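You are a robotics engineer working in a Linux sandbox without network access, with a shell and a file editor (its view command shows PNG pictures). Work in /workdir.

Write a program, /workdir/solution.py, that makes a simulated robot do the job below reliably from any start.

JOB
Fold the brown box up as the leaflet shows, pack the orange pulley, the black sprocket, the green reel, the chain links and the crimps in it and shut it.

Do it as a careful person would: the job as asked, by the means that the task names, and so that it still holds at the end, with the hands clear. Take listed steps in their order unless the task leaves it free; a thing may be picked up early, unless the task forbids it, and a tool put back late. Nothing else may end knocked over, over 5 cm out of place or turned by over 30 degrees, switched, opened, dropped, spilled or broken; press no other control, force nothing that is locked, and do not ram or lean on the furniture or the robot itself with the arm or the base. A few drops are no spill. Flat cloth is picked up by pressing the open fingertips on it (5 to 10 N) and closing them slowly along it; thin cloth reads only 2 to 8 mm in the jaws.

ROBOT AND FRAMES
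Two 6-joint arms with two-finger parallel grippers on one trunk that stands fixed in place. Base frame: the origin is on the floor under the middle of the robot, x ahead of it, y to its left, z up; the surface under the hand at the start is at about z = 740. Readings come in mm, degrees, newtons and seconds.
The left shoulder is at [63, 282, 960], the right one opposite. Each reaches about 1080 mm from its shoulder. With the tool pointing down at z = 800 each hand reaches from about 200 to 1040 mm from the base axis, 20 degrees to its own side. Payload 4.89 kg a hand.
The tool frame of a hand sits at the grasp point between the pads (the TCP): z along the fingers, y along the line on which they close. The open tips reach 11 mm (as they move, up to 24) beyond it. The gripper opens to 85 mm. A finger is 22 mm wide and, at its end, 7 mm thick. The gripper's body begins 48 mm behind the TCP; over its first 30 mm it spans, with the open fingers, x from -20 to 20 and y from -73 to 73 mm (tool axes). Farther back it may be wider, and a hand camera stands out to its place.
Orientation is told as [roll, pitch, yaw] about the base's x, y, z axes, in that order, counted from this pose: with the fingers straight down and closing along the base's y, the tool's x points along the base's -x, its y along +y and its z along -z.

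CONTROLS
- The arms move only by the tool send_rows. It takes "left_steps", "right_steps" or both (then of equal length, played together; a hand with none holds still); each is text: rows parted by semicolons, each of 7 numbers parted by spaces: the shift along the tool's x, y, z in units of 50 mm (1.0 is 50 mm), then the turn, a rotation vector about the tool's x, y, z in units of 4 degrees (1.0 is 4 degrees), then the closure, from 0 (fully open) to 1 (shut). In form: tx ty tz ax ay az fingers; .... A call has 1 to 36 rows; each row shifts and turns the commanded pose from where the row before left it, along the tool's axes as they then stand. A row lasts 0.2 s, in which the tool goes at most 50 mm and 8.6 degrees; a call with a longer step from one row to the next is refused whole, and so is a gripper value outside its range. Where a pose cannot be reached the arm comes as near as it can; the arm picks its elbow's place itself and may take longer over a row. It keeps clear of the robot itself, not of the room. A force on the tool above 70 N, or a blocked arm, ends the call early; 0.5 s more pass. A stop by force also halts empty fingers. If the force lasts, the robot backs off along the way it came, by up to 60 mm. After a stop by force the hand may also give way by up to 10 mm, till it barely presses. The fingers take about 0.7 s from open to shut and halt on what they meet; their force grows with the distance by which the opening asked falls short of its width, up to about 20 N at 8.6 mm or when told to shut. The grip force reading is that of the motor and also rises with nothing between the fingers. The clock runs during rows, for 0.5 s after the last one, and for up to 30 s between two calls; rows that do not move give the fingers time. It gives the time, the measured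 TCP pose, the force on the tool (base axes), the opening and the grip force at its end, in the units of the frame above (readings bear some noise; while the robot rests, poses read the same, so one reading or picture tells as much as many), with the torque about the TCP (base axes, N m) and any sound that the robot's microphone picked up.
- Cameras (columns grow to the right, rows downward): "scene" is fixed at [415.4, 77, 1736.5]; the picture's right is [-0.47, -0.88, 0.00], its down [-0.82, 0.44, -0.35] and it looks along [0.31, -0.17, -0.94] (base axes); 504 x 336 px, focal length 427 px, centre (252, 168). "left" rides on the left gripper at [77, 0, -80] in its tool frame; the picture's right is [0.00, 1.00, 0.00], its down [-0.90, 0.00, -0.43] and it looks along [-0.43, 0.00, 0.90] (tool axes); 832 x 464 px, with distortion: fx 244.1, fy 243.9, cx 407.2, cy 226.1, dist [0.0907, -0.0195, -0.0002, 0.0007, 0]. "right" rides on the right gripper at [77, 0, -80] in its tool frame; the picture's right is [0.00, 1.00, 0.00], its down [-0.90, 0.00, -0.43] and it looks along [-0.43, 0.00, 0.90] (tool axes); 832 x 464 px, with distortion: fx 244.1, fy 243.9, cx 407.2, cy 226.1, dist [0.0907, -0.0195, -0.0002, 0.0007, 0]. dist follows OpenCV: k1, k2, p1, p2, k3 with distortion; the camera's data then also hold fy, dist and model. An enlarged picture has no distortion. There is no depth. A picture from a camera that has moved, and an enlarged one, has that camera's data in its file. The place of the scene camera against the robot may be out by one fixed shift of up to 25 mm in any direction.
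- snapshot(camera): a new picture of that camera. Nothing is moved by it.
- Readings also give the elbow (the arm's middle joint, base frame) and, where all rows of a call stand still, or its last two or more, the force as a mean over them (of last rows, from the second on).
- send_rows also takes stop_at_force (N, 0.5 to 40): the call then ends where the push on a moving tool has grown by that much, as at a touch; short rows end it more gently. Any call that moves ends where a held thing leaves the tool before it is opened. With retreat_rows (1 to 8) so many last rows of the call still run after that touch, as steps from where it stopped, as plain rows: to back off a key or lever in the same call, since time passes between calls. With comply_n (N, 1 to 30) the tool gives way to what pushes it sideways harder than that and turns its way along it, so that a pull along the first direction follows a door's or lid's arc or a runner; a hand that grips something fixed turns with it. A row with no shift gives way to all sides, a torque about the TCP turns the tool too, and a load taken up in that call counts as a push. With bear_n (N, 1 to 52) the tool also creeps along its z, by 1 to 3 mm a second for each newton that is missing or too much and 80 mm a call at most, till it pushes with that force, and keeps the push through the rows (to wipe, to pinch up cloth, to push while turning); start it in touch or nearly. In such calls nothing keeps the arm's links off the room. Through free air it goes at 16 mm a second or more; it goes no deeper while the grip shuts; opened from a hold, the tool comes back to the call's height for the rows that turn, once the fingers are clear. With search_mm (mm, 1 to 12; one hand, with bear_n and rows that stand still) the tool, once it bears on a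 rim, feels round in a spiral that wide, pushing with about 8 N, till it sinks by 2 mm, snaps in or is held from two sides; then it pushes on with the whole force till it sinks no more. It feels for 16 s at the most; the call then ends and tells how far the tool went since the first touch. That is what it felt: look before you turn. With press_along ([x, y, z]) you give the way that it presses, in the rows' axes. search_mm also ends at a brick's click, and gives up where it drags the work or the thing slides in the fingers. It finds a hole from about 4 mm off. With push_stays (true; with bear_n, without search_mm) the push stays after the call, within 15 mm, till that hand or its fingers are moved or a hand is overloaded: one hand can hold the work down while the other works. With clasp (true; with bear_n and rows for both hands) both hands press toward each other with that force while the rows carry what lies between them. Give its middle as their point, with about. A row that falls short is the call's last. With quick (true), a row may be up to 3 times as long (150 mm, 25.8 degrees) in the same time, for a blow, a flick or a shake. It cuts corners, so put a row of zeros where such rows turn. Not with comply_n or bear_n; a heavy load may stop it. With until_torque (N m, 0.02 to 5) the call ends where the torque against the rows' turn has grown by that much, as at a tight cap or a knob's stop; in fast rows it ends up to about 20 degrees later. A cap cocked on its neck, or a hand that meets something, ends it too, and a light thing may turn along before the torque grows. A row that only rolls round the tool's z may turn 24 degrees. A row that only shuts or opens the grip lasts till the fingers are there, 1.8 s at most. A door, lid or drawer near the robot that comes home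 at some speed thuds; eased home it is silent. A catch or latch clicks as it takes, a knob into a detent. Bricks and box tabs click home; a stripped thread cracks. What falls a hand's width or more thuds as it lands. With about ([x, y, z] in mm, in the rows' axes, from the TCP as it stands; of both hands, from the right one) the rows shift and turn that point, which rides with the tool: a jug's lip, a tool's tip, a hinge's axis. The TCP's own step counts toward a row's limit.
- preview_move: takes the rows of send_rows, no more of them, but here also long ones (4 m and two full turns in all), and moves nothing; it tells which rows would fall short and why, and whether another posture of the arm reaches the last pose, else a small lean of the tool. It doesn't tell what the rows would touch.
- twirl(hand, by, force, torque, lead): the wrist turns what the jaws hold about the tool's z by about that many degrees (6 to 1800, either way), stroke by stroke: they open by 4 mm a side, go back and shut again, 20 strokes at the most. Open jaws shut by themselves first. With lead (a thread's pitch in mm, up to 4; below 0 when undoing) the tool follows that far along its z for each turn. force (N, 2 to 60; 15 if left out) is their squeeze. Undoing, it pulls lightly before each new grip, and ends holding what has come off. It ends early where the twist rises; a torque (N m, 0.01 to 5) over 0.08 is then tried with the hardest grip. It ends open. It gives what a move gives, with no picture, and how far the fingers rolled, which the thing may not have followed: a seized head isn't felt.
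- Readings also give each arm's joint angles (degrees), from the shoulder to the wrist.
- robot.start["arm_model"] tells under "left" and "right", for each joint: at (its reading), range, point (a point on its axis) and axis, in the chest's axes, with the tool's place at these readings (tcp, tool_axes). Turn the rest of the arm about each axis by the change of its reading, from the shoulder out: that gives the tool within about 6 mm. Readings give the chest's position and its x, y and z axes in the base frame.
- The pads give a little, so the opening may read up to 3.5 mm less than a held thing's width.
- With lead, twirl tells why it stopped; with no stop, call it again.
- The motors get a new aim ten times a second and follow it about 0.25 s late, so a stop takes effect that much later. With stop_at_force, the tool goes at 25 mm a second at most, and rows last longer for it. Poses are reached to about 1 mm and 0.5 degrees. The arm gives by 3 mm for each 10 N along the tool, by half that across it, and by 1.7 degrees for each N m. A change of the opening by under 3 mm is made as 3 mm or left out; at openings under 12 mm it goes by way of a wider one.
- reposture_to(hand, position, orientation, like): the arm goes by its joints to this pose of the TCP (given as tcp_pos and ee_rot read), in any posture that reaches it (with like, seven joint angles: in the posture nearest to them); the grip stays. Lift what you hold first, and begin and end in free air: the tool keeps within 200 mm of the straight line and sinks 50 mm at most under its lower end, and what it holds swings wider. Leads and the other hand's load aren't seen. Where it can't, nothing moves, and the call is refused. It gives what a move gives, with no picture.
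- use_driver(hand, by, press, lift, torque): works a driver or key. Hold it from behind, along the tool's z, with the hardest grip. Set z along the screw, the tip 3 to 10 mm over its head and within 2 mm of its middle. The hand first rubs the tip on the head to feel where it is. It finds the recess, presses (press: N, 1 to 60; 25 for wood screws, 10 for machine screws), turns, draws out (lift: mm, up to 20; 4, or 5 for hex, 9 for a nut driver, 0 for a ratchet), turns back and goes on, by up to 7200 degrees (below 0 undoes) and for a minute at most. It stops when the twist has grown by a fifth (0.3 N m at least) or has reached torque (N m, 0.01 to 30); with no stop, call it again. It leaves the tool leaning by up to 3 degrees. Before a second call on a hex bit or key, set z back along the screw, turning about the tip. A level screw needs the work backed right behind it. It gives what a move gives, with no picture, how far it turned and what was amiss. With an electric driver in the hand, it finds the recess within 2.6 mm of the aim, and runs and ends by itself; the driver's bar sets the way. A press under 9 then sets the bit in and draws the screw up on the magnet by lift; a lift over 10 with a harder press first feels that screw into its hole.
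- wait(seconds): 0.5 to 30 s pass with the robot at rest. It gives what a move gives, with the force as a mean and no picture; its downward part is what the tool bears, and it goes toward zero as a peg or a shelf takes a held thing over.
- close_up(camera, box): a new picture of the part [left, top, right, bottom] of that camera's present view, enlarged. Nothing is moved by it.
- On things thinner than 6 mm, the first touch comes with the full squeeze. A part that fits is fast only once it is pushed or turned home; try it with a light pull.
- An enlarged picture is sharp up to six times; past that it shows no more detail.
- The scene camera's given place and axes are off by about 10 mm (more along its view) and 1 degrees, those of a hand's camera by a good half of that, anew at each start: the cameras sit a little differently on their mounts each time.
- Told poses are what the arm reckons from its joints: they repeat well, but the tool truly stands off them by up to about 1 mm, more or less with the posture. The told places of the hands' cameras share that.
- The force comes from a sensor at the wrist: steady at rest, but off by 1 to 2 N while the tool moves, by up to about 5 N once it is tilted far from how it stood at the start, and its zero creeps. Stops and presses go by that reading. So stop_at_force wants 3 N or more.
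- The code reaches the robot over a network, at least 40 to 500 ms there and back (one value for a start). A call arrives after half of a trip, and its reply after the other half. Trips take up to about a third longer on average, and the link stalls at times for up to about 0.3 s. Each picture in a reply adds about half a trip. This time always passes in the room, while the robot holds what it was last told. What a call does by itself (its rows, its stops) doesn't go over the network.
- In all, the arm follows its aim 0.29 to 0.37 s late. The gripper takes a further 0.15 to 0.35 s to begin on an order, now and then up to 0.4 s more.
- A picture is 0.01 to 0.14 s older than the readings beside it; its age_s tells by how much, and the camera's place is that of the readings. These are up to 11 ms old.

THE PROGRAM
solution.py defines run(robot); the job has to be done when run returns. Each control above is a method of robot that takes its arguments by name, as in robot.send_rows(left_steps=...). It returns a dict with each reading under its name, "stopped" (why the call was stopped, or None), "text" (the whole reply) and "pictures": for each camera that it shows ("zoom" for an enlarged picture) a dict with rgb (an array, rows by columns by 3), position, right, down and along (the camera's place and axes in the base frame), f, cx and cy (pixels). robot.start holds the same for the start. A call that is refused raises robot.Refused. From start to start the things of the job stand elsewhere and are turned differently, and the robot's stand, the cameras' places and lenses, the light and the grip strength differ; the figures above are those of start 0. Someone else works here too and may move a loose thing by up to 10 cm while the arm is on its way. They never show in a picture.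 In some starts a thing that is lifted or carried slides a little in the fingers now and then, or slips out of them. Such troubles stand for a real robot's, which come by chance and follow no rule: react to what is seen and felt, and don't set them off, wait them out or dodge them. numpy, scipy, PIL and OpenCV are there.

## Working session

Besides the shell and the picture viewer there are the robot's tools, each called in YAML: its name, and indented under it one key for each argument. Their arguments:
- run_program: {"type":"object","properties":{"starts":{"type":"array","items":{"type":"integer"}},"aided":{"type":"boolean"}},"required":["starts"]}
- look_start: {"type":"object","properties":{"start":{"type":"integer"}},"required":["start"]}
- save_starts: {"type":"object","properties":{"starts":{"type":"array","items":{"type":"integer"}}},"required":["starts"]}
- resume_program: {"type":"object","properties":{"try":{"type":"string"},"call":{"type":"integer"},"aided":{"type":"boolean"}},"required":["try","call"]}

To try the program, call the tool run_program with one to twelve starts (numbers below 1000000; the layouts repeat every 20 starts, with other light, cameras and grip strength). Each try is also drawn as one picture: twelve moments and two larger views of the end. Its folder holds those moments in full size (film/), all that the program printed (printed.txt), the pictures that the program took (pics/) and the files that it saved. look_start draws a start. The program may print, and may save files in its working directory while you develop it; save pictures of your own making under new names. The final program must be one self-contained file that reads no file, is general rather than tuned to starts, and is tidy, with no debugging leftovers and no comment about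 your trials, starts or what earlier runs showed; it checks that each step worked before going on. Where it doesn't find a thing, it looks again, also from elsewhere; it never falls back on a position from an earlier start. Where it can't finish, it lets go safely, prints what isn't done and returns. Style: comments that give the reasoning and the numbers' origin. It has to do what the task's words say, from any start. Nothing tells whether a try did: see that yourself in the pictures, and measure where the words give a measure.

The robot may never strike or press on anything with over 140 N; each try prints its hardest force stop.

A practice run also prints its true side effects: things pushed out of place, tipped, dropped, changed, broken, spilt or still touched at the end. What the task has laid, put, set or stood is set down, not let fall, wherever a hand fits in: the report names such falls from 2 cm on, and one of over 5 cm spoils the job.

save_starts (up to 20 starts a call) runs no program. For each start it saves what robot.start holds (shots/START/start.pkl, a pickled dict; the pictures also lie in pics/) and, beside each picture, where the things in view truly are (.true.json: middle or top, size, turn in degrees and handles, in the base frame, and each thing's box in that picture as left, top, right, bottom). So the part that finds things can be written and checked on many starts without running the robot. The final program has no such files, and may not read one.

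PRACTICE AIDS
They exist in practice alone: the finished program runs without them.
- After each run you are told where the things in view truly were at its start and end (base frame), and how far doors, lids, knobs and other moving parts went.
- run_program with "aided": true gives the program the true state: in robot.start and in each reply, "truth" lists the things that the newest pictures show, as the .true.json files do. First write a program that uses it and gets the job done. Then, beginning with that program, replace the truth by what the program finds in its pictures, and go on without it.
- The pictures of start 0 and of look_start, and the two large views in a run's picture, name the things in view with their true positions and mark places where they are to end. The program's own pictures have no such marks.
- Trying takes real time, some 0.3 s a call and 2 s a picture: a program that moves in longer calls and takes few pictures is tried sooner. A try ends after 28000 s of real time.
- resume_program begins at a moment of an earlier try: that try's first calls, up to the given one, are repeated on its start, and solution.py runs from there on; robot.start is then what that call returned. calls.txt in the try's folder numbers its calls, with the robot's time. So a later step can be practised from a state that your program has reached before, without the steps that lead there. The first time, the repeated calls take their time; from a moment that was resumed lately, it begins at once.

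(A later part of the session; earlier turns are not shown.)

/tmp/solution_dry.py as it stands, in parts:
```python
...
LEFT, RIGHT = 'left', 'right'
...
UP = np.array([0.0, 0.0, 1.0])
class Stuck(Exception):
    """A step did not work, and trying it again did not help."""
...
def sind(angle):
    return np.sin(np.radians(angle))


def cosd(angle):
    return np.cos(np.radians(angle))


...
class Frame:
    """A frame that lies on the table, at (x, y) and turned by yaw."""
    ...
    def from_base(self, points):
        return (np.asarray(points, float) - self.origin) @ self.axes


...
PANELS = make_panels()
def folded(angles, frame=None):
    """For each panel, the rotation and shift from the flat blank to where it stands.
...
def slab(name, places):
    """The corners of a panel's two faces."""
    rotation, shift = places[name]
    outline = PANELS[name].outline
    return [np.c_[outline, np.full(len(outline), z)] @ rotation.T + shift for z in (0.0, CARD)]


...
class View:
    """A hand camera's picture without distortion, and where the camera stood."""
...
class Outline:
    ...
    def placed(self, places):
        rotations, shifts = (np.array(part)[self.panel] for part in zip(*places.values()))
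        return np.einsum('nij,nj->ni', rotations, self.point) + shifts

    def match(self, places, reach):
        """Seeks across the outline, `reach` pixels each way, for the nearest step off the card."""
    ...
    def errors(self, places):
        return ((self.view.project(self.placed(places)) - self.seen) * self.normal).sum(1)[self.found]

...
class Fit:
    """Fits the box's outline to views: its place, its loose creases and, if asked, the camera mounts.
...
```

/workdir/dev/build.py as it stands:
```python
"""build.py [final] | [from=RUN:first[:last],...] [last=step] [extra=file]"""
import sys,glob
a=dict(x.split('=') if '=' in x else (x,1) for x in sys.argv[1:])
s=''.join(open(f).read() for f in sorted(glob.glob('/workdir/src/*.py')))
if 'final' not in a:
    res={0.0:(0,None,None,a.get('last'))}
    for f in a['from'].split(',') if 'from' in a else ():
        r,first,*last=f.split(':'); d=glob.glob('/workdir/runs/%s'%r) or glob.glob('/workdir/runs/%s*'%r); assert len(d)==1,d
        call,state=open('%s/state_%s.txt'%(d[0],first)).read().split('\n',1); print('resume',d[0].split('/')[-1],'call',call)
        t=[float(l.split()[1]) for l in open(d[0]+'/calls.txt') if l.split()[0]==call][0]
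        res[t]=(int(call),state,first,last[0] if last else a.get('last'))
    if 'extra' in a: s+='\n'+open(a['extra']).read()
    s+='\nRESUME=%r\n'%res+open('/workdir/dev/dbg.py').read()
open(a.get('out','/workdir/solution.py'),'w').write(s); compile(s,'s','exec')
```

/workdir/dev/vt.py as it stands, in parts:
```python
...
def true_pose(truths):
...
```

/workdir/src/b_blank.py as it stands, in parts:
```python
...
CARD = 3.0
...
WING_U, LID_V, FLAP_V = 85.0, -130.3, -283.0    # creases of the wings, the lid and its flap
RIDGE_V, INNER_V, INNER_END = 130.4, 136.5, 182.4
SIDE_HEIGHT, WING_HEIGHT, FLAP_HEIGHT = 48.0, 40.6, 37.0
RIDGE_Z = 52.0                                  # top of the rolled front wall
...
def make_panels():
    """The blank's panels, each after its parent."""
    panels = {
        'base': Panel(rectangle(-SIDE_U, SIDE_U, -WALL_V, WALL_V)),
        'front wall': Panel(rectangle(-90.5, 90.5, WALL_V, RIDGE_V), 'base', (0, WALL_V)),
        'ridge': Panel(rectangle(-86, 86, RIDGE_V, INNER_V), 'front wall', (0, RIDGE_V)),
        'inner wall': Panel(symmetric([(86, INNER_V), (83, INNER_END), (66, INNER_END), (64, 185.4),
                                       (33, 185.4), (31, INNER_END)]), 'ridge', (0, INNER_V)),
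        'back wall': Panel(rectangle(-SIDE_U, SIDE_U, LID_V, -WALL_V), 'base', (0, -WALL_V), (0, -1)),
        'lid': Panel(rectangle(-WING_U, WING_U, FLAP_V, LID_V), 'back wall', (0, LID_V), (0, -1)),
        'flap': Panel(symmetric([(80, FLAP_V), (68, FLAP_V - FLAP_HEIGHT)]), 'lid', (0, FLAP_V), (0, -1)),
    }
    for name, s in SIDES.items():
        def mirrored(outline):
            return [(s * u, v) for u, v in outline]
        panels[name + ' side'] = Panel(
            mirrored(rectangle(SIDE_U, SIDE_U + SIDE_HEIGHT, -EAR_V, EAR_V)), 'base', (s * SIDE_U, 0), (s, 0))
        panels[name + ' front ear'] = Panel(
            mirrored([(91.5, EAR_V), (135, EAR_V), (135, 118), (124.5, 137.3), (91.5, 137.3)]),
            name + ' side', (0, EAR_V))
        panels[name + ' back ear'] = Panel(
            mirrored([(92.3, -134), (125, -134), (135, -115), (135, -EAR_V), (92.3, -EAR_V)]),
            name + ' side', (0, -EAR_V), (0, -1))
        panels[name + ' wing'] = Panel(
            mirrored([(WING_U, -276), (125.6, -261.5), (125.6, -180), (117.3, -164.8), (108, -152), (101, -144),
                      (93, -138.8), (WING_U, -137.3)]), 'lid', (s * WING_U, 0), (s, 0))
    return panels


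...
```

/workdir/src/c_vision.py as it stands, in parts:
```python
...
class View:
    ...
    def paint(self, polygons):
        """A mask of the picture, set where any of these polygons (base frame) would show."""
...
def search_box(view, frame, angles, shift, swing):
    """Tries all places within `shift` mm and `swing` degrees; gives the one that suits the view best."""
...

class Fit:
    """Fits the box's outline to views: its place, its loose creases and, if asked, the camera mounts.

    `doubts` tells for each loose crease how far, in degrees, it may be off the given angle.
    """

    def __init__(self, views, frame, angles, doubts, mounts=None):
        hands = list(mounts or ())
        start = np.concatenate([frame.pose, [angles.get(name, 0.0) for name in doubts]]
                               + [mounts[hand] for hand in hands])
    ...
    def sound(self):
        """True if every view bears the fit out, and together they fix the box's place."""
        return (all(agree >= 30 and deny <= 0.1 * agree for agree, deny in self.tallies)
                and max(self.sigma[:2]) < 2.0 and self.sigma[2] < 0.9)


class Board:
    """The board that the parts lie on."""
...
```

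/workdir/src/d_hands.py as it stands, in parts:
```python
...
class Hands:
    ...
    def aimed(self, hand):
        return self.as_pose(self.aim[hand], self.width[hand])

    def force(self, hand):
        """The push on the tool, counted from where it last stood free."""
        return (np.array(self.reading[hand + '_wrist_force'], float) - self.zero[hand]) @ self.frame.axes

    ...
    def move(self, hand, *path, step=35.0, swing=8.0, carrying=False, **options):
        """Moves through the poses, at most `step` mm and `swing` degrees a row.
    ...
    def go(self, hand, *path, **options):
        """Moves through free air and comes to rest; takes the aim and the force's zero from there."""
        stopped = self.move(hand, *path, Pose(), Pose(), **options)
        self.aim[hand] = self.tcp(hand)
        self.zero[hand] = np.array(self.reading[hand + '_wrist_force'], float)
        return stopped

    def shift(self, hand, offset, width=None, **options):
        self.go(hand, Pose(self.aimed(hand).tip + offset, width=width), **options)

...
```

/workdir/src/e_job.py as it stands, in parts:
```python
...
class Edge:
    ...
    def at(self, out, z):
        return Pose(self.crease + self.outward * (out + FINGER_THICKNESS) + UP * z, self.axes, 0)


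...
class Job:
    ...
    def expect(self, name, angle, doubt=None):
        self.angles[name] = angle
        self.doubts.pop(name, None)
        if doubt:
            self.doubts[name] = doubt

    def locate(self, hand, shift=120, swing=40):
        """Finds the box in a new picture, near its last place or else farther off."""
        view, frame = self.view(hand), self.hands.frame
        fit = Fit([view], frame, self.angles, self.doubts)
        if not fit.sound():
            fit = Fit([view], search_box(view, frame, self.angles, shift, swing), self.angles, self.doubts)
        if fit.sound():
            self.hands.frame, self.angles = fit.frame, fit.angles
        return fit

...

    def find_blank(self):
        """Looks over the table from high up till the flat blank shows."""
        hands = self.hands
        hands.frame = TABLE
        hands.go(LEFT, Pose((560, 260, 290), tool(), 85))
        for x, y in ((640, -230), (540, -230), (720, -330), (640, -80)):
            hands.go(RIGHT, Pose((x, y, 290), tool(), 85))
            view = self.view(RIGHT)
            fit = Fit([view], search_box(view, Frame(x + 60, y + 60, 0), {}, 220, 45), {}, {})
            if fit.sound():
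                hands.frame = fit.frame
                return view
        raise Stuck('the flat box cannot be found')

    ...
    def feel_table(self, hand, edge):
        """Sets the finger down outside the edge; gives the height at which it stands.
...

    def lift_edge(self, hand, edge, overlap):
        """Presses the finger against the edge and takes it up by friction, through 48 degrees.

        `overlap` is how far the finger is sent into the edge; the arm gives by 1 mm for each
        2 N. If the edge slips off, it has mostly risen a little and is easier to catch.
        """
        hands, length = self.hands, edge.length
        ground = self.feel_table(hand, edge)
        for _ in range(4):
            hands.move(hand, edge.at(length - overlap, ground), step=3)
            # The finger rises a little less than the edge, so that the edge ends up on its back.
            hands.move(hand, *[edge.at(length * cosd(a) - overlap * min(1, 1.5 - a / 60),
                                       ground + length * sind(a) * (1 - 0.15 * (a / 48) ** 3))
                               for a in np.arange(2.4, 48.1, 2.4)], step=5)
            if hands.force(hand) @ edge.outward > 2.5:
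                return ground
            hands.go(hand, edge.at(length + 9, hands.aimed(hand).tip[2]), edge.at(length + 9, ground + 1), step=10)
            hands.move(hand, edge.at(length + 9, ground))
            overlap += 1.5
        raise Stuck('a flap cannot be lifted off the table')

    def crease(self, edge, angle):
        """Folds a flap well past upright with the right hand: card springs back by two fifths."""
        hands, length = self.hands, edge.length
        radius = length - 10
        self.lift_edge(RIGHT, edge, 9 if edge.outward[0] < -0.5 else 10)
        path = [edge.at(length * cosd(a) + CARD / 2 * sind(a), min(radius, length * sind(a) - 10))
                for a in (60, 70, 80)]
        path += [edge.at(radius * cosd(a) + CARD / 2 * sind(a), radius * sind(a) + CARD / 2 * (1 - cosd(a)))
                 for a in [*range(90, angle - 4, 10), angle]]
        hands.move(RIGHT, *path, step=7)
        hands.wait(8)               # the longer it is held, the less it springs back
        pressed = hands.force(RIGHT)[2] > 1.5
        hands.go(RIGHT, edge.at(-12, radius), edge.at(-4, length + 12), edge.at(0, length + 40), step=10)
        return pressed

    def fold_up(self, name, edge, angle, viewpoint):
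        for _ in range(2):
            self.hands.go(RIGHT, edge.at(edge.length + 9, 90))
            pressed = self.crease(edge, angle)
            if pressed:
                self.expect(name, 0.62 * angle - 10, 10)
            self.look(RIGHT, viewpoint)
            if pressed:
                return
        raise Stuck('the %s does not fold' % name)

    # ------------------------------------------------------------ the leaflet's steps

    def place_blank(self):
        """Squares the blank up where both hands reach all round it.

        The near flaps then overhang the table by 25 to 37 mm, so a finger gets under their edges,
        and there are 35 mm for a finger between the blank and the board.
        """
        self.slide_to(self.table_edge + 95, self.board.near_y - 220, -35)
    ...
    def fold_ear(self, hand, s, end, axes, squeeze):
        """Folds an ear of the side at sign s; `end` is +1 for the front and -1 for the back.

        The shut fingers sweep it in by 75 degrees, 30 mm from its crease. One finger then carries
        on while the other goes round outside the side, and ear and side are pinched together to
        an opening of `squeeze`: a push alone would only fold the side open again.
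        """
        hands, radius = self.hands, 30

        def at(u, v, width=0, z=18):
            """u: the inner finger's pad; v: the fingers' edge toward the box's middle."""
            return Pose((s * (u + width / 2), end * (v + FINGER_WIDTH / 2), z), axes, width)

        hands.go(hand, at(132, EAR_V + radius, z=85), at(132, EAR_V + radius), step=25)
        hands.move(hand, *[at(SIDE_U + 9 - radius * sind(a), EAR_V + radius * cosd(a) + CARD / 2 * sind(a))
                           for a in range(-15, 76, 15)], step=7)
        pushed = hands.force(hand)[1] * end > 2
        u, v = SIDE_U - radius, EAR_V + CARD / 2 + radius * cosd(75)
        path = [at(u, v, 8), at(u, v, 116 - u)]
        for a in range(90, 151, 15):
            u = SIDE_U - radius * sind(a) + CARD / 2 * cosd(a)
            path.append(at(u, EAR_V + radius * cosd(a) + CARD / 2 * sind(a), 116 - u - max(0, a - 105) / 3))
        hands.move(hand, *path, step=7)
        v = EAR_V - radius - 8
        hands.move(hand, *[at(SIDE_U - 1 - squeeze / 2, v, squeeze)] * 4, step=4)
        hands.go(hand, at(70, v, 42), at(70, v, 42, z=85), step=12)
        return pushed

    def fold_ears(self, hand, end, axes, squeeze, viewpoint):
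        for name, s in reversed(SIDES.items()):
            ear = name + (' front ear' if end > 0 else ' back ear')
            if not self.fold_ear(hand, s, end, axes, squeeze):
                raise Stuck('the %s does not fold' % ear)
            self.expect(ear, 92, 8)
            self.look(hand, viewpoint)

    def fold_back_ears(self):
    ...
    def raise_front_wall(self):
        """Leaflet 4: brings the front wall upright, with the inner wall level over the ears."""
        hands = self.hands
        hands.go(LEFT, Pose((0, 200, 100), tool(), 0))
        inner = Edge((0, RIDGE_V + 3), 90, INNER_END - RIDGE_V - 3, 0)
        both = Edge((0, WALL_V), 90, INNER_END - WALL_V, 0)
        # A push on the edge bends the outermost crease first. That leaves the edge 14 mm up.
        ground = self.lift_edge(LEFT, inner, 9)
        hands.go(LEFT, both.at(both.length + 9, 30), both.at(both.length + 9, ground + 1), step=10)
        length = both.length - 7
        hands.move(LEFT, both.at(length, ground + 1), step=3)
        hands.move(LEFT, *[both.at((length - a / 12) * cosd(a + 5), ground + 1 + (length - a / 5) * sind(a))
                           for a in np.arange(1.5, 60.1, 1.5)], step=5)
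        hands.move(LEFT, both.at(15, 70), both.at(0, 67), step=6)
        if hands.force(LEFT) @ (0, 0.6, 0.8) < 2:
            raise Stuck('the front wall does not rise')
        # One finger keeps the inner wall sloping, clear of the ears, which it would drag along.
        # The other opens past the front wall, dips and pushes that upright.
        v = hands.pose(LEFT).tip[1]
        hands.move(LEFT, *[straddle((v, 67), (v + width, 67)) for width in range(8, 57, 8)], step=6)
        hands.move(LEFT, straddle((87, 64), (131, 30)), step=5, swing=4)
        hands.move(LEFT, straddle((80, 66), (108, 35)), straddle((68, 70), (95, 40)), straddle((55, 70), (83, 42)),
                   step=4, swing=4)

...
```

```bash
cd /workdir && tail -22 runs/046_start2/trace.txt | cut -c1-220; sed -n '/^18[0-9] /p' runs/040_start2/trace.txt | cut -c1-200; sed -n '/^16[5-9] /p' runs/046_start2/trace.txt | cut -c1-200
```

```text
172 t446 lift_edge:775 feel_table:765 | r tip [-141.7 -234.5   -2.8] aim [-142.1 -235.    -3. ] F [-0.1 -0.7 -0.5] w 0.0 g 27  
173 t448 crease:793 lift_edge:777 | r tip [-128.6 -235.5   -2.9] aim [-124.1 -235.    -2.8] F [-14.4  -3.3   3.2] w 0.0 g 26  
174 t453 crease:793 lift_edge:779 | r tip [-117.  -236.    23.3] aim [-113.4 -235.    22.8] F [-13.4  -2.    3.3] w 0.0 g 26 nw=42 
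175 t456 fold_up:807 crease:798 | r tip [ -71.1 -235.5   29.4] aim [ -73.1 -235.    25.2] F [ 1.  -1.   8.1] w 0.0 g 27 nw=123 
176 t465 fold_up:807 crease:799 | l tip [   3.1 -200.4    4.9] aim [   1.1 -200.     5.2] F [-4.9  3.7 45.8] w 0.0 g 30 r tip [ -70.8 -235.5   29.2] aim [ -73.1 -235.    25.2] F [ 1.6 -1.2  8.1] w 0.0 g 26  
177 t468 fold_up:807 crease:801 | r tip [ -92.1 -235.5   79.8] aim [ -92.5 -235.    80.6] F [-0.  -0.7 -1.2] w 0.0 g 27 nw=72 
178 t470 fold_up:810 look:638 | r tip [   0.1 -289.6  150.3] aim [  -0. -290.  150.] F [ 0.   0.6 -0.2] w 0.0 g 27  
180 t473 fold_lid_flaps:953 fold_up:806 | r tip [ 142.6 -234.7   90. ] aim [ 142.1 -235.    90. ] F [ 0.2 -0.3  0.7] w 0.0 g 27  
181 t475 lift_edge:775 feel_table:764 | r tip [ 142.1 -235.2    5.8] aim [ 142.1 -235.     6. ] F [-0.2  0.1  0.2] w 0.0 g 27  
182 t477 lift_edge:775 feel_table:765 | r tip [ 142.7 -234.7   -0.6] aim [ 142.1 -235.    -3. ] F [-0.2  0.   0.6] w 0.0 g 27  ['stopped in row 5 (right hand): the force on the tool changed']
183 t479 crease:793 lift_edge:777 | r tip [ 128.6 -235.3    1.6] aim [ 123.1 -235.    -0.6] F [17.9  0.9 -0.5] w 0.0 g 27 fw=3 
184 t484 crease:793 lift_edge:779 | r tip [ 116.5 -235.3   28.5] aim [ 112.7 -235.    25. ] F [10.4 -0.1  3.3] w 0.0 g 27 fw=47 
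185 t487 fold_up:807 crease:798 | r tip [  73.5 -235.6   29.7] aim [  73.1 -235.    25.2] F [-1.  -0.6  8.4] w 0.0 g 27 fw=122 
186 t496 fold_up:807 crease:799 | l tip [   1.5 -200.     5. ] aim [  -0.5 -199.4    5.2] F [-4.   2.8 45.6] w 0.0 g 30 r tip [  73.  -235.6   29.4] aim [  73.1 -235.    25.2] F [-1.3 -0.2  8.3] w 0.0 g 27  
187 t499 fold_up:807 crease:801 | r tip [  91.7 -235.3   80.7] aim [  92.5 -235.    80.6] F [-0.1  0.5 -1.4] w 0.0 g 27 fw=72 
188 t501 fold_up:810 look:638 | r tip [  -0.1 -289.6  149.5] aim [   0. -290.  150.] F [ 0.4 -0.4  1.4] w 0.0 g 27  
190 t505 fold_lid_flaps:955 fold_up:806 | r tip [   0.2 -336.6   89.3] aim [   0.  -336.5   90. ] F [-0.4  0.2  0.4] w 0.0 g 27  
191 t508 lift_edge:775 feel_table:764 | r tip [  -0.1 -336.1    5.9] aim [   0.  -336.5    6. ] F [ 0.5 -0.3 -0.2] w 0.0 g 26  
192 t510 lift_edge:775 feel_table:765 | r tip [   0.6 -337.    -0.5] aim [   0.  -336.5   -3. ] F [-0.4 -0.8  0. ] w 0.0 g 26  ['stopped in row 5 (right hand): the force on the tool changed']
193 t512 crease:793 lift_edge:777 | r tip [  -0.1 -324.2   -0. ] aim [  -0.  -317.5   -0.5] F [  0.1 -15.7   0.6] w 0.0 g 27  
194 t517 crease:793 lift_edge:779 | r tip [  -0.1 -314.1   25.5] aim [  -0.  -308.3   22.9] F [  0.8 -13.7   5.4] w 0.0 g 26 flap=42 
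195 t519 fold_up:807 crease:798 | r tip [  -0.4 -282.6   35.1] aim [   0.  -263.6    3.9] F [-3.2 -2.2  5.4] w 0.0 g 27 flap=98 ['stopped in row 9 (right hand): the force on the tool passed ']
180 t486 fold_up:788 look:631 | r tip [  -0.2 -289.7  150.5] aim [  -0. -290.  150.] F [ 0.2 -0.7  1.1] w 0.0 g 30  
182 t490 fold_lid_flaps:934 fold_up:784 | r tip [  -0.4 -336.6   90.2] aim [   0.  -336.5   90. ] F [0.  0.6 0.3] w 0.0 g 29  
183 t492 lift_edge:753 feel_table:742 | r tip [  -0.6 -336.2    6.3] aim [   0.  -336.5    6. ] F [-0.2 -0.1 -0.5] w 0.0 g 30  
184 t494 lift_edge:753 feel_table:743 | r tip [   0.4 -336.4   -0.5] aim [   0.  -336.5   -3. ] F [-0.5  0.   0.7] w 0.0 g 30  ['stopped in row 5 (right hand): the force on the tool changed']
185 t496 crease:771 lift_edge:755 | r tip [  -0.3 -324.2    0.5] aim [   0.  -317.5   -0.5] F [  2.  -15.6   0.5] w 0.0 g 30  
186 t501 crease:771 lift_edge:757 | r tip [  -0.4 -313.9   26. ] aim [  -0.  -308.3   22.9] F [ -2.1 -12.1   6.1] w 0.0 g 30 flap=42 
187 t505 fold_up:785 crease:776 | r tip [  -0.3 -263.4    6.5] aim [   0.  -263.6    3.9] F [0.1 1.7 5.2] w 0.0 g 30 flap=168 
188 t514 fold_up:785 crease:777 | l tip [   0.3 -200.1    4.9] aim [  -1.6 -199.1    5. ] F [-4.2  1.7 44.6] w 0.0 g 31 r tip [  -0.3 -263.5    6. ] aim [   0.  -263.6    3.9] F [0.5 1.6 4.5] w 0.0 g 
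189 t517 fold_up:785 crease:779 | r tip [  -0.7 -290.7   76.7] aim [   0.  -290.5   77. ] F [-0.6 -0.1 -0.2] w 0.0 g 30 flap=101 
165 t429 fold_lid_flaps:951 hold_down:747 | l tip [  -0.3 -200.5   78.2] aim [   0. -200.   78.] F [ 0.6 -0.8 -0.4] w 0.0 g 31  
166 t432 fold_lid_flaps:951 hold_down:748 | l tip [   0.9 -199.7   10. ] aim [   0. -200.   10.] F [ 0.2 -0.1  1.1] w 0.0 g 31  
167 t436 hold_down:749 bear:567 | l tip [   0.9 -199.9    5.2] aim [   0. -200.   10.] F [-11.1   5.8  46.7] w 0.0 g 31  
168 t439 hold_down:750 look:638 | r tip [  -0.7 -290.6  150.3] aim [   0. -290.  150.] F [-0.3  0.  -0.5] w 0.0 g 27  
```

```bash
cd /workdir && cat dev/show.py dev/vis.py && python3 dev/show.py 046_start2 164 189
```

```text
"show.py run n1 n2 ... : refit and draw"
exec(open('/workdir/dev/vt.py').read())
d=glob.glob('/workdir/runs/%s*'%sys.argv[1])[0]; L=pickle.load(open(d+'/log.pkl','rb')); ims=[]
for l in L:
    if 'frame' in l and str(l['n']) in sys.argv[2:]:
        v=View(l['hand'],l['pic'],l['mounts'][l['hand']]); f=Fit([v],Frame(*l['frame']),l['angles'],l['doubts'])
        tp,ta=true_pose(l['truth']); print(l['n'],f.tallies,f.frame.pose-(tp if tp is not None else 0),f.sigma,{k:(round(f.angles[k]),ta.get(k)) for k in l['doubts']}); ims.append(draw(f,0))
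if len(ims)%2: ims.append(ims[0]*0)
cv2.imwrite('/workdir/pics/m.png',np.vstack([np.hstack(ims[i:i+2]) for i in range(0,len(ims),2)]))
import numpy as np, cv2
def project(cam,P):
    d=np.asarray(P,float)-cam['position']
    z=d@cam['along']; x=d@cam['right']/z; y=d@cam['down']/z
    if 'dist' in cam:
        k1,k2,p1,p2,k3=cam['dist']; r2=x*x+y*y
        g=1+k1*r2+k2*r2*r2+k3*r2**3
        x,y=x*g+2*p1*x*y+p2*(r2+2*x*x), y*g+p1*(r2+2*y*y)+2*p2*x*y
    return np.stack([cam['cx']+cam['f']*x,cam['cy']+cam.get('fy',cam['f'])*y],-1)
def ortho(cam,origin,u,v,nu,nv,res):
    U,V=np.meshgrid(np.arange(nu)*res,np.arange(nv)*res)
    P=np.asarray(origin,float)+U[...,None]*np.asarray(u,float)+V[...,None]*np.asarray(v,float)
    px=project(cam,P).astype(np.float32)
    return cv2.remap(cam['rgb'],px[...,0],px[...,1],cv2.INTER_CUBIC)
164 [(100, 0)] [-0.01 -2.96 -0.03] [1.31 0.4  0.31 8.   8.  ] {'far back ear': (94, 93.8), 'near back ear': (87, 93.2)}
189 [(91, 0)] [-0.55 -2.86  0.1 ] [1.3  0.4  0.3  8.   8.   1.28 1.29] {'far back ear': (94, 93.8), 'near back ear': (87, 93.1), 'near wing': (75, 72.3), 'far wing': (74, 72.0)}
```

View /workdir/pics/m.png

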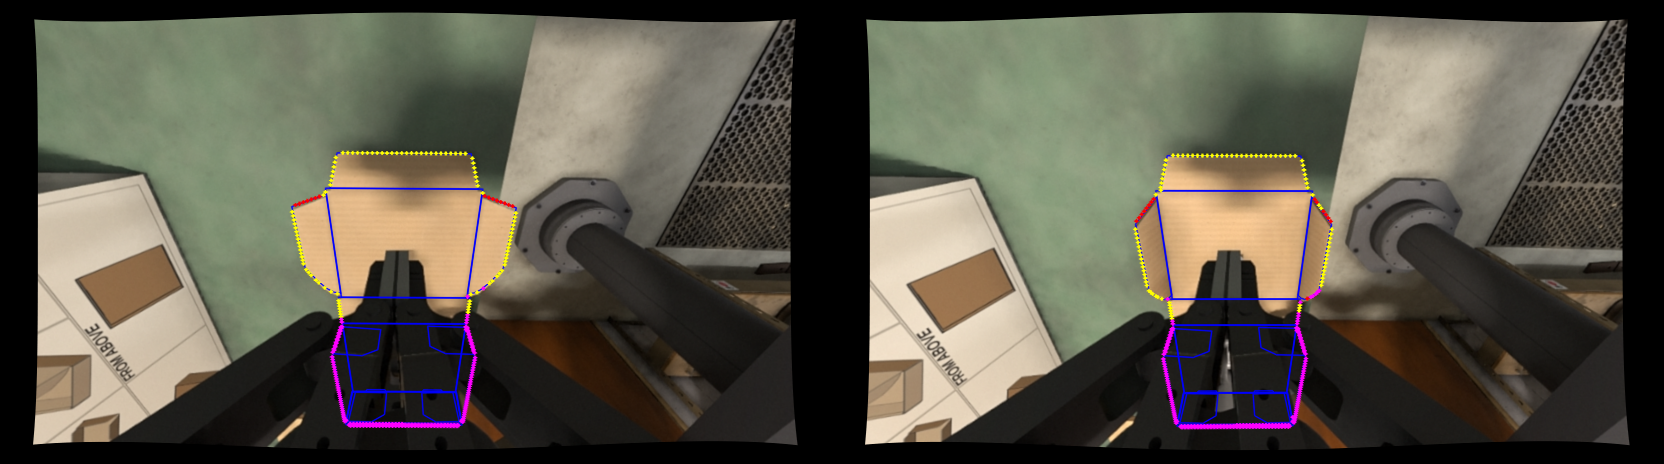

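```bash
cd /workdir && cat dev/vt.py | head -30; cat > /tmp/t3.py <<'E'
exec(open('/workdir/dev/vt.py').read())
import collections,json
acc=collections.defaultdict(list)
for d in glob.glob('/workdir/runs/04[0-5]*')+glob.glob('/workdir/runs/039*'):
    for l in pickle.load(open(d+'/log.pkl','rb')):
        if 'frame' not in l or l['angles']: continue
        tp,ta=true_pose(l['truth'])
        if tp is None: continue
        v=View(l['hand'],l['pic'],l['mounts'][l['hand']]); f=Fit([v],Frame(*tp),{},{})
        if f.tallies[0][0]<200: continue
        o=f.outlines[0]; pl=folded({},f.frame); o.match(pl,6); e=o.errors(pl); P=o.point[o.found]; W=o.placed(pl)[o.found]
        sc=((W-v.position)@v.axes[2])/v.focal[0]
        for k,p,x in zip(o.panel[o.found],P,e*sc):
            n=list(PANELS)[k]; ol=PANELS[n].outline; a,b=ol,np.roll(ol,-1,0); t=np.clip(((p[:2]-a)*(b-a)).sum(1)/((b-a)**2).sum(1),0,1); j=np.linalg.norm(a+(b-a)*t[:,None]-p[:2],axis=1).argmin()
            acc[n,tuple(a[j]),tuple(b[j])].append(-x)
for k,x in acc.items():
    if len(x)>20: print(k[0],np.array(k[1]),np.array(k[2]),len(x),'%.1f'%np.median(x))
A=collections.defaultdict(list)
for f in glob.glob('/workdir/shots/*/pics/*scene.true.json')+glob.glob('/workdir/shots/*/*scene*.true.json'):
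    T=json.load(open(f)); T=T if isinstance(T,list) else T.get('things',T); tp,_=true_pose(T)
    if tp is None: continue
    for t in T:
        if t['name'].startswith('brown box') and 'centre' in t:
            A[t['name']].append(Frame(*tp).from_base(t['centre'])[:2])
for k,x in A.items(): print(k,len(x),np.mean(x,0))
E
python3 /tmp/t3.py
```

```text
import pickle,sys,time,glob
for f in sorted(glob.glob('/workdir/src/[a-c]*.py')): exec(open(f).read())
np.set_printoptions(precision=2,suppress=True,linewidth=200)
TN={'front wall':'front wall','wall top':'ridge','inner wall':'inner wall','back wall':'back wall','lid':'lid','lid flap':'flap'}
for a,b in (('left','far'),('right','near')):
    for c,d in (('side','side'),('front ear','front ear'),('back ear','back ear'),('lid wing','wing')): TN[a+' '+c]=b+' '+d
def true_pose(truths):
    T={t['name']:t for t in truths}; ang={TN[k[10:]]:t['now'] for k,t in T.items() if 'now' in t}
    M={'':(0,0),' left side':(89,0),' right side':(-89,0),' back wall':(0,-81.5),' front wall':(0,81.5)}
    if abs(ang.get('back wall',9))<1: M[' lid']=(0,-130.3)
    if abs(ang.get('back wall',9))<1 and abs(ang.get('lid',9))<1: M.update({' lid flap':(0,-283)})
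    A=[];B=[]
    for k,m in M.items():
        t=T.get('brown box'+k)
        if t: A.append(m); B.append(t.get('pivot',t['centre'])[:2])
    if len(A)<2: return None,ang
    A=np.array(A,float);B=np.array(B); a=A-A.mean(0); c=B-B.mean(0)
    yaw=np.degrees(np.arctan2((a[:,0]*c[:,1]-a[:,1]*c[:,0]).sum(),(a*c).sum()))
    o=B.mean(0)-turn(UP,yaw)[:2,:2]@A.mean(0); return np.r_[o,yaw],ang
def draw(fit,k,scale=1):
    o=fit.outlines[k]; v=o.view; pl=folded(fit.angles,fit.frame)
    im=cv2.resize(np.clip(v.rgb,0,255).astype(np.uint8),None,fx=scale,fy=scale,interpolation=cv2.INTER_CUBIC)
    S=lambda p:np.round(((p+0.5)*scale-0.5)*16).astype(np.int32)
    for n in PANELS: cv2.polylines(im,[S(np.clip(v.project(np.mean(slab(n,pl),0)),-1e4,1e4))],True,(0,0,255),1,cv2.LINE_AA,4)
    e=np.zeros(len(o.found)); e[o.found]=o.errors(pl)
    for p,f,x in zip(v.project(o.placed(pl)),o.found,e): cv2.circle(im,tuple(map(int,S(p))),24,(255,0,255) if not f else (255,255,0) if abs(x)<1.5 else (255,0,0),-1,cv2.LINE_AA,4)
    return im[...,::-1]
inner wall [ 86.  136.5] [ 83.  182.4] 240 0.4
inner wall [ 83.  182.4] [ 66.  182.4] 90 -0.0
inner wall [ 64.  185.4] [ 33.  185.4] 150 0.0
inner wall [ 31.  182.4] [-31.  182.4] 360 -0.0
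inner wall [-33.  185.4] [-64.  185.4] 150 -0.0
inner wall [-66.  182.4] [-83.  182.4] 90 -0.0
inner wall [-83.  182.4] [-86.  136.5] 228 0.4
lid [ -85. -283.] [  85. -283.] 30 0.1
lid [  85. -283.] [  85.  -130.3] 49 -0.0
lid [ -85.  -130.3] [ -85. -283.] 43 1.5
flap [  80. -283.] [  68. -320.] 210 -0.5
flap [  68. -320.] [ -68. -320.] 780 1.6
flap [ -68. -320.] [ -80. -283.] 210 0.4
near side [-137.   -78.5] [-137.    78.5] 930 -0.0
near front ear [-135.    78.5] [-135.  118.] 209 0.0
near front ear [-135.  118.] [-124.5  137.3] 80 0.5
near front ear [-124.5  137.3] [-91.5 137.3] 131 0.5
near front ear [-91.5 137.3] [-91.5  78.5] 23 -0.6
near back ear [ -92.3 -134. ] [-125. -134.] 162 -0.3
near back ear [-125. -134.] [-135. -115.] 90 -0.4
near back ear [-135. -115.] [-135.   -78.5] 180 -0.0
near wing [ -85. -276.] [-125.6 -261.5] 240 -1.4
near wing [-125.6 -261.5] [-125.6 -180. ] 450 -1.3
near wing [-125.6 -180. ] [-117.3 -164.8] 90 -0.7
near wing [-117.3 -164.8] [-108. -152.] 60 0.3
near wing [-108. -152.] [-101. -144.] 30 0.5
near wing [-101. -144.] [ -93.  -138.8] 30 0.7
far side [137.  -78.5] [137.   78.5] 929 -0.0
far front ear [135.   78.5] [135. 118.] 155 -0.1
far front ear [135. 118.] [124.5 137.3] 66 0.1
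far front ear [124.5 137.3] [ 91.5 137.3] 166 0.5
far back ear [  92.3 -134. ] [ 125. -134.] 173 0.0
far back ear [ 125. -134.] [ 135. -115.] 90 -0.4
far back ear [ 135. -115.] [135.  -78.5] 180 -0.0
far wing [  85. -276.] [ 125.6 -261.5] 240 -0.7
far wing [ 125.6 -261.5] [ 125.6 -180. ] 411 -1.3
far wing [ 125.6 -180. ] [ 117.3 -164.8] 78 -0.7
far wing [ 117.3 -164.8] [ 108. -152.] 60 -0.1
far wing [ 108. -152.] [ 101. -144.] 30 0.1
far wing [ 101. -144.] [  93.  -138.8] 30 0.0
near wing [ -93.  -138.8] [ -85.  -137.3] 26 0.9
brown box 20 [-0.05 -0.14]
brown box right side 19 [-113.13   -0.04]
brown box back wall 20 [  -0.19 -105.94]
brown box right back ear 19 [-113.16 -105.29]
brown box front wall 11 [  0.16 105.71]
brown box right front ear 11 [-112.79  107.33]
brown box wall top 7 [ -0.05 133.13]
brown box left side 11 [113.17   0.  ]
brown box inner wall 6 [ -0.01 159.8 ]
brown box left back ear 12 [ 112.88 -105.31]
brown box lid 16 [  -0.15 -206.33]
brown box right lid wing 17 [-103.03 -209.35]
brown box left lid wing 7 [ 102.94 -209.53]
brown box lid flap 4 [   0.23 -302.59]
```

```bash
cd /workdir && python3 - <<'E'
p='/workdir/src/b_blank.py'; s=open(p).read()
s=s.replace("= 48.0, 40.6, 37.0","= 48.0, 39.3, 39.0").replace("[(WING_U, -276), (125.6, -261.5), (125.6, -180), (117.3, -164.8)","[(WING_U, -275.5), (124.3, -260.5), (124.3, -180), (117, -165)")
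open(p,'w').write(s)
p='/workdir/src/e_job.py'; s=open(p).read()
old=s[s.index("    def lift_edge(self"):s.index("        path += [edge.at(radius * cosd(a)")]
new='''    def lift_edge(self, hand, edge, overlap):
        """Presses the finger against the edge and takes it up by friction, through 48 degrees.

        The edge then stays some 10 mm up, where the finger gets a safe hold of it.
        `overlap` is how far the finger is sent into the edge; the arm gives by 1 mm for each
        2 N. If the edge slips off, it has mostly risen a little and is easier to catch.
        """
        hands, length = self.hands, edge.length
        ground = self.feel_table(hand, edge)
        for _ in range(4):
            hands.move(hand, edge.at(length + 9, ground), edge.at(length - overlap, ground), step=3)
            hands.move(hand, *[edge.at(length * cosd(a) - overlap * min(1, 1.5 - a / 60),
                                       ground + length * sind(a) * (1 - 0.15 * (a / 48) ** 3))
                               for a in np.arange(2.4, 48.1, 2.4)], step=5)
            lifted = hands.force(hand) @ edge.outward > 2.5
            hands.go(hand, edge.at(length + 9, hands.aimed(hand).tip[2]), edge.at(length + 9, ground + 1), step=10)
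            if lifted:
                return ground + 1
            overlap += 1.5
        raise Stuck('a flap cannot be lifted off the table')

    def crease(self, edge, angle):
        """Folds a flap well past upright with the right hand: card springs back by two fifths."""
        hands, length = self.hands, edge.length
        radius = length - 10
        ground = self.lift_edge(RIGHT, edge, 9 if edge.outward[0] < -0.5 else 10)
        # The tip keeps 10 mm under the edge, which rides on the finger's knuckle till the flap is steep.
        path = [edge.at(length * cosd(a) + CARD / 2 * sind(a), np.clip(length * sind(a) - 10, ground, radius))
                for a in range(15, 81, 5)]
'''
s=s.replace(old,new)
s=s.replace('''        hands.go(LEFT, both.at(both.length + 9, 30), both.at(both.length + 9, ground + 1), step=10)
        length = both.length - 7
        hands.move(LEFT, both.at(length, ground + 1), step=3)
        hands.move(LEFT, *[both.at((length - a / 12) * cosd(a + 5), ground + 1 + (length''','''        length = both.length - 7
        hands.move(LEFT, both.at(length, ground), step=3)
        hands.move(LEFT, *[both.at((length - a / 12) * cosd(a + 5), ground + (length''')
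open(p,'w').write(s)
E
python3 dev/build.py from=040_start2:fold_lid_flaps
```

```text
resume 040_start2 call 137
```

resume_program:
  try: "040_start2"
  call: 137
  aided: true

```text
start 2: the program ran to its end; ended at 512 s after 55 calls; force stops 0; side effects: spares box lid is still touched; picture: runs/047_start2/film.png
truly, at the start (base frame, mm): brown box middle [828.0, -193.0, 741.0], turned -176.0 degrees; orange pulley middle [765.0, 170.0, 758.0], turned -90.0 degrees; brown box inside top [828.0, -194.0, 743.0], turned -176.0 degrees; black sprocket middle [805.0, 90.0, 758.0], turned -90.0 degrees; green reel middle [850.0, 170.0, 759.0], turned -90.0 degrees; chain links middle [895.0, 90.0, 759.0], turned -90.0 degrees; crimps middle [940.0, 170.0, 759.0], turned -90.0 degrees; brown box right back ear middle [723.0, -306.0, 741.0], turned to 0.0 degrees (shut 90.0, open 0.0); brown box right side middle [715.0, -201.0, 741.0], turned to 0.0 degrees (shut 90.0, open 0.0); brown box right lid wing middle [742.0, -409.0, 741.0], turned to 0.0 degrees (shut 90.0, open 0.0); brown box right front ear middle [707.0, -94.0, 741.0], turned to -0.0 degrees (shut 90.0, open 0.0); brown box back wall middle [836.0, -298.0, 741.0], turned to -0.0 degrees (shut 90.0, open 0.0); brown box lid middle [844.0, -398.0, 741.0], turned to 0.0 degrees (shut 90.0, open 0.0); brown box front wall middle [820.0, -87.0, 741.0], turned to -0.0 degrees (shut 90.0, open 0.0); brown box wall top middle [817.0, -60.0, 741.0], turned to -0.0 degrees (shut 90.0, open 0.0); brown box inner wall middle [815.0, -33.0, 741.0], turned to 0.0 degrees (shut 90.0, open 0.0)
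truly, at the end (base frame, mm): brown box middle [737.0, -101.0, 742.0], turned -179.0 degrees; orange pulley middle [765.0, 170.0, 758.0], turned -90.0 degrees; brown box inside top [737.0, -102.0, 743.0], turned -179.0 degrees; black sprocket middle [805.0, 90.0, 758.0], turned -90.0 degrees; green reel middle [850.0, 170.0, 759.0], turned -90.0 degrees; chain links middle [895.0, 90.0, 759.0], turned -90.0 degrees; crimps middle [940.0, 170.0, 759.0], turned -90.0 degrees; brown box lid middle [741.0, -307.0, 741.0], turned to 0.1 degrees (shut 90.0, open 0.0); brown box back wall middle [739.0, -206.0, 741.0], turned to -0.1 degrees (shut 90.0, open 0.0); brown box right lid wing middle [651.0, -312.0, 759.0], turned to 72.8 degrees (shut 90.0, open 0.0); brown box left lid wing middle [844.0, -308.0, 742.0], turned to 0.1 degrees (shut 90.0, open 0.0); brown box lid flap middle [742.0, -403.0, 741.0], turned to 0.1 degrees (shut 90.0, open 0.0); brown box right back ear middle [676.0, -178.0, 766.0], turned to 93.1 degrees (shut 90.0, open 0.0); brown box left back ear middle [801.0, -176.0, 766.0], turned to 93.8 degrees (shut 90.0, open 0.0); brown box right side middle [648.0, -102.0, 766.0], turned to 89.0 degrees (shut 90.0, open 0.0); brown box left side middle [826.0, -99.0, 766.0], turned to 89.0 degrees (shut 90.0, open 0.0)
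truly, parts that move: brown box right back ear turns from 90 (shut) to 0 (open) degrees: 0 at the start, 0 to 93.3 on the way, 93.1 at the end; brown box right side turns from 90 (shut) to 0 (open) degrees: 0 at the start, 0 to 89 on the way, 89 at the end; brown box right lid wing turns from 90 (shut) to 0 (open) degrees: 0 at the start, 0 to 123.7 on the way, 72.8 at the end; brown box right front ear turns from 90 (shut) to 0 (open) degrees: -0 at the start, -0 to 89.6 on the way, 89.6 at the end; brown box back wall turns from 90 (shut) to 0 (open) degrees: -0 at the start, -0.2 to -0 on the way, -0.1 at the end; brown box lid turns from 90 (shut) to 0 (open) degrees: 0 at the start, 0 to 0.2 on the way, 0.1 at the end; brown box front wall turns from 90 (shut) to 0 (open) degrees: -0 at the start, -0 to 89.4 on the way, 89.4 at the end; brown box wall top turns from 90 (shut) to 0 (open) degrees: -0 at the start, -0 to 85.6 on the way, 85.6 at the end
== fold_lid_flaps call 137 t 0
  139 r (319, 0) [ 730.8 -171.2    3.8] err [-0.4 -0.6  0.1] nbe 91/93 fbe 93/94 ns 89/89 nfe 90/90
   > 143 ['drag:706', 'let_up:576'] stopped in row 3 (right hand): the held thing left the tool; the commanded pose is now the
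  146 r (310, 0) [ 733.6 -112.4    3.5] err [-0.5 -0.9  0.1] ridge 82/86
  153 r (316, 0) [ 728.4 -111.5    0.4] err [-0.6 -0.4  0.1] 
  159 r (298, 0) [ 732.7 -101.4    0.2] err [-0.  -0.4  0. ] 
  164 r (109, 0) [ 733.  -101.9    0.2] err [ 0.1 -0.9  0.1] fs 89/89
  169 r (109, 0) [ 733.  -102.     0.2] err [-0.1 -1.  -0. ] 
  180 r (89, 0) [ 736.2 -102.3    0.6] err [ 0.1 -1.3 -0. ] nw 0/19
  191 r (83, 3) [ 736.9 -101.6    1.1] err [-0.  -1.2  0.1] nw 0/73
Stopped: the near wing does not fold. Not done: fold lid flaps, raise back wall, shut lid.
  192 end [ 736.9 -101.6    1.1] err [-0.  -1.2  0.1] nw 0/73
calls 192 t 511.3 cpu 1
```

```bash
cd /workdir && sed -n '/^170 /,$p' runs/047_start2/trace.txt | cut -c1-220
```

```text
170 t443 fold_lid_flaps:953 fold_up:807 | r tip [-141.  -233.9   89.7] aim [-140.8 -235.    90. ] F [0.2 0.2 0.6] w 0.0 g 31  
171 t445 lift_edge:776 feel_table:764 | r tip [-140.4 -234.9    6.4] aim [-140.8 -235.     6. ] F [-0.3 -0.4 -0.1] w 0.0 g 31  
172 t447 lift_edge:776 feel_table:765 | r tip [-141.  -235.1   -3.7] aim [-140.8 -235.    -3. ] F [ 0.4 -0.  -0.1] w 0.0 g 31  
173 t449 crease:793 lift_edge:778 | r tip [-131.3 -235.9   -4.3] aim [-122.8 -235.    -3.7] F [-23.1  -3.1   7. ] w 0.0 g 30  
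174 t454 crease:793 lift_edge:779 | r tip [-118.2 -235.8   23.3] aim [-112.5 -235.    21.1] F [-18.4  -4.9  11.6] w 0.0 g 30 nw=44 
175 t457 crease:793 lift_edge:783 | r tip [-140.7 -234.9   -3.2] aim [-140.8 -235.    -2.7] F [ 0.5 -1.2 -0.3] w 0.0 g 31 nw=18 
176 t462 fold_up:808 crease:799 | r tip [ -74.6 -235.1   23.9] aim [ -74.  -235.    24.3] F [-1.3  0.8 -0.1] w 0.0 g 30  
177 t471 fold_up:808 crease:800 | l tip [   5.2 -199.8    5.1] aim [   0.8 -199.7    5. ] F [ 2.6  2.5 44.4] w 0.0 g 31 r tip [ -74.6 -235.2   24. ] aim [ -74.  -235.    24.3] F [-1.1  0.9  0. ] w 0.0 g 30  
178 t473 fold_up:808 crease:802 | r tip [ -92.8 -234.8   78.6] aim [ -92.5 -235.    79.3] F [-0.8  1.3 -0.3] w 0.0 g 30  
179 t476 fold_up:811 look:638 | r tip [   0.1 -290.6  150.1] aim [  -0. -290.  150.] F [-0.5 -0.2  0.9] w 0.0 g 31  
181 t478 fold_lid_flaps:953 fold_up:807 | r tip [-141.2 -234.6   90.7] aim [-140.8 -235.    90. ] F [ 1.1 -0.4 -0.1] w 0.0 g 31  
182 t480 lift_edge:776 feel_table:764 | r tip [-140.6 -233.8    5.3] aim [-140.8 -235.     6. ] F [ 0.   0.2 -0.4] w 0.0 g 31  
183 t482 lift_edge:776 feel_table:765 | r tip [-140.7 -235.6   -3.2] aim [-140.8 -235.    -3. ] F [-0.2 -0.4 -0.1] w 0.0 g 31  
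184 t485 crease:793 lift_edge:778 | r tip [-133.  -236.2   -2.9] aim [-122.8 -235.    -3.2] F [-31.2  -5.3   8.4] w 0.0 g 31  
185 t490 crease:793 lift_edge:779 | r tip [-114.2 -235.6   20.3] aim [-112.5 -235.    21.6] F [-4.6 -1.7 -2.2] w 0.0 g 30 nw=63 
186 t492 crease:793 lift_edge:783 | r tip [-140.6 -235.3   -2. ] aim [-140.8 -235.    -2.2] F [-0.3 -0.2  0.4] w 0.0 g 31 nw=30 
187 t498 fold_up:808 crease:799 | r tip [ -74.8 -234.8   24.8] aim [ -74.  -235.    24.3] F [-4.5  1.1  0.8] w 0.0 g 30 nw=123 
188 t506 fold_up:808 crease:800 | l tip [   2.6 -199.     5. ] aim [  -3.9 -199.3    5. ] F [ 7.2  1.4 46.5] w 0.0 g 30 r tip [ -74.6 -234.8   24.7] aim [ -74.  -235.    24.3] F [-4.1  1.4  0.6] w 0.0 g 31  
189 t509 fold_up:808 crease:802 | r tip [ -92.5 -234.7   78.6] aim [ -92.5 -235.    79.3] F [-0.2 -0.3 -1.4] w 0.0 g 30 nw=73 
190 t511 fold_up:811 look:638 | r tip [  -0.8 -290.4  150.1] aim [  -0. -290.  150.] F [0.4 1.  0.2] w 0.0 g 30  
```

```bash
cd /workdir && python3 - <<'E'
p='/workdir/src/c_vision.py'; s=open(p).read()
s=s.replace('''class Fit:
''','''def search_crease(view, frame, angles, name, board):
    """Tries all angles of one crease; gives the one that covers most card and least backdrop.

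    Of angles that the view cannot tell apart, it is the one nearest to what is expected.
    """
    evidence = (view.card * 1.0 - view.backdrop) * (1 - view.paint([board.corners]))
    scores = {}
    for angle in range(0, 111, 5):
        places = folded({**angles, name: angle}, frame)
        covered = view.paint([face for panel in PANELS for face in slab(panel, places)])
        scores[angle] = evidence[covered > 0].sum() - 3 * abs(angle - angles[name])
    return max(scores, key=scores.get)


class Fit:
''')
open(p,'w').write(s)
p='/workdir/src/e_job.py'; s=open(p).read()
old=s[s.index("    def locate(self"):s.index("    def find_blank(")]
new='''    def locate(self, hand, crease=None):
        """Finds the box in a new picture, near its last place or else farther off.

        The crease that is named may stand at any angle.
        """
        view, frame, angles = self.view(hand), self.hands.frame, dict(self.angles)
        if crease:
            angles[crease] = search_crease(view, frame, angles, crease, self.board)
        fit = Fit([view], frame, angles, self.doubts)
        if not fit.sound():
            fit = Fit([view], search_box(view, frame, angles, 120, 40), angles, self.doubts)
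        if fit.sound():
            self.hands.frame, self.angles = fit.frame, fit.angles
        return fit

    def look(self, hand, *path, crease=None):
        """Goes to the last of these poses and finds the box from there, or else from nearby."""
        self.hands.go(hand, *path)
        away = np.array([0, -40 if hand == RIGHT else 40, 0])
        for offset in (None, UP * 60, away - [50, 0, 0], [50, 0, 0] - away):
            if offset is not None:
                self.hands.shift(hand, offset)
            fit = self.locate(hand, crease)
            if fit.sound():
                return fit
        raise Stuck('the box cannot be made out')

    def gauge(self, name, expected, hand, *path):
        """Looks at what angle a crease has come to rest."""
        self.expect(name, expected, 10)
        self.look(hand, *path, crease=name)
        return self.angles[name]

'''
s=s.replace(old,new)
s=s.replace('''        path = [edge.at(length * cosd(a) + CARD / 2 * sind(a), np.clip(length * sind(a) - 10, ground, radius))
                for a in range(15, 81, 5)]''','''        path = [edge.at(length * cosd(a) + np.interp(a, (45, 75), (-6, CARD / 2)),
                        np.clip(length * sind(a) - 10, ground, radius)) for a in range(15, 81, 5)]''')
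s=s.replace('''        pressed = hands.force(RIGHT)[2] > 1.5
''','').replace('''        return pressed

''','\n')
old=s[s.index("    def fold_up(self"):s.index("    # ------------------------------------------------------------ the leaflet's steps")]
new='''    def fold_up(self, name, edge, angle, viewpoint):
        for _ in range(3):
            self.hands.go(RIGHT, edge.at(edge.length + 9, 90))
            self.crease(edge, angle)
            expected = 0.62 * angle - 10
            if self.gauge(name, expected, RIGHT, viewpoint) > expected - 20:
                return
        raise Stuck('the %s does not fold' % name)

'''
s=s.replace(old,new)
s=s.replace('''        pushed = hands.force(hand)[1] * end > 2
''','').replace("        return pushed\n","")
s=s.replace('''            if not self.fold_ear(hand, s, end, axes, squeeze):
                raise Stuck('the %s does not fold' % ear)
            self.expect(ear, 92, 8)
            self.look(hand, viewpoint)
''','''            for _ in range(2):
                self.fold_ear(hand, s, end, axes, squeeze)
                if self.gauge(ear, 92, hand, viewpoint) > 60:
                    break
            else:
                raise Stuck('the %s does not fold' % ear)
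''')
open(p,'w').write(s)
E
cat > /tmp/t4.py <<'E'
exec(open('/workdir/dev/vt.py').read())
for d,B in (('040_start2',(850,130,0)),('040_start7',(650,180,0)),('047_start2',(850,130,0))):
    prev={}
    for l in pickle.load(open('/workdir/runs/'+d+'/log.pkl','rb')):
        if 'frame' not in l: continue
        new=[k for k in l['doubts'] if k not in prev]; prev=l['doubts']
        if d.startswith('047') and l['n']>170: new=['near wing']
        v=View(l['hand'],l['pic'],l['mounts'][l['hand']]); tp,ta=true_pose(l['truth'])
        for k in new:
            out=[search_crease(v,Frame(*l['frame']),{**l['angles'],k:e},k,Board(Frame(*B))) for e in (l['angles'].get(k,72),0)]
            # and a panel that is still flat, expected folded
            o=k.replace('far','X').replace('near','far').replace('X','near')
            x=search_crease(v,Frame(*l['frame']),{**l['angles'],o:85},o,Board(Frame(*B))) if o!=k else None
            print(d,l['n'],k,out,ta.get(k),'| other',x,ta.get(o))
E
python3 /tmp/t4.py; python3 dev/build.py from=040_start2:fold_lid_flaps
```

```text
040_start2 56 near side [90, 90] 82.6 | other 10 0.0
040_start2 66 far side [85, 85] 82.3 | other 80 82.5
040_start2 73 far back ear [90, 45] 94.1 | other 0 None
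040_start2 80 near back ear [90, 40] 93.4 | other 85 94.1
040_start2 98 far front ear [90, 40] 87.2 | other 0 None
040_start2 105 near front ear [90, 40] 92.0 | other 85 87.2
040_start2 171 near wing [90, 90] 86.2 | other 5 0.1
040_start2 181 far wing [85, 85] 86.6 | other 90 86.2
040_start2 191 flap [100, 75] 100.8 | other None 100.8
040_start2 209 back wall [20, 20] None | other None None
040_start2 217 lid [5, 5] 3.5 | other None 3.5
040_start7 56 near side [85, 85] 82.8 | other 10 0.0
040_start7 66 far side [85, 85] 83.1 | other 80 82.8
040_start7 73 far back ear [90, 35] 95.3 | other 0 None
040_start7 80 near back ear [90, 45] 97.0 | other 85 95.3
040_start7 98 far front ear [90, 40] 89.5 | other 0 None
040_start7 105 near front ear [95, 45] 87.7 | other 85 89.5
047_start2 139 far back ear [90, 45] 94.0 | other 85 93.3
047_start2 139 near back ear [90, 5] 93.3 | other 85 94.0
047_start2 180 near wing [50, 0] 18.6 | other 15 0.1
047_start2 191 near wing [75, 75] 72.8 | other 10 0.1
resume 040_start2 call 137
```

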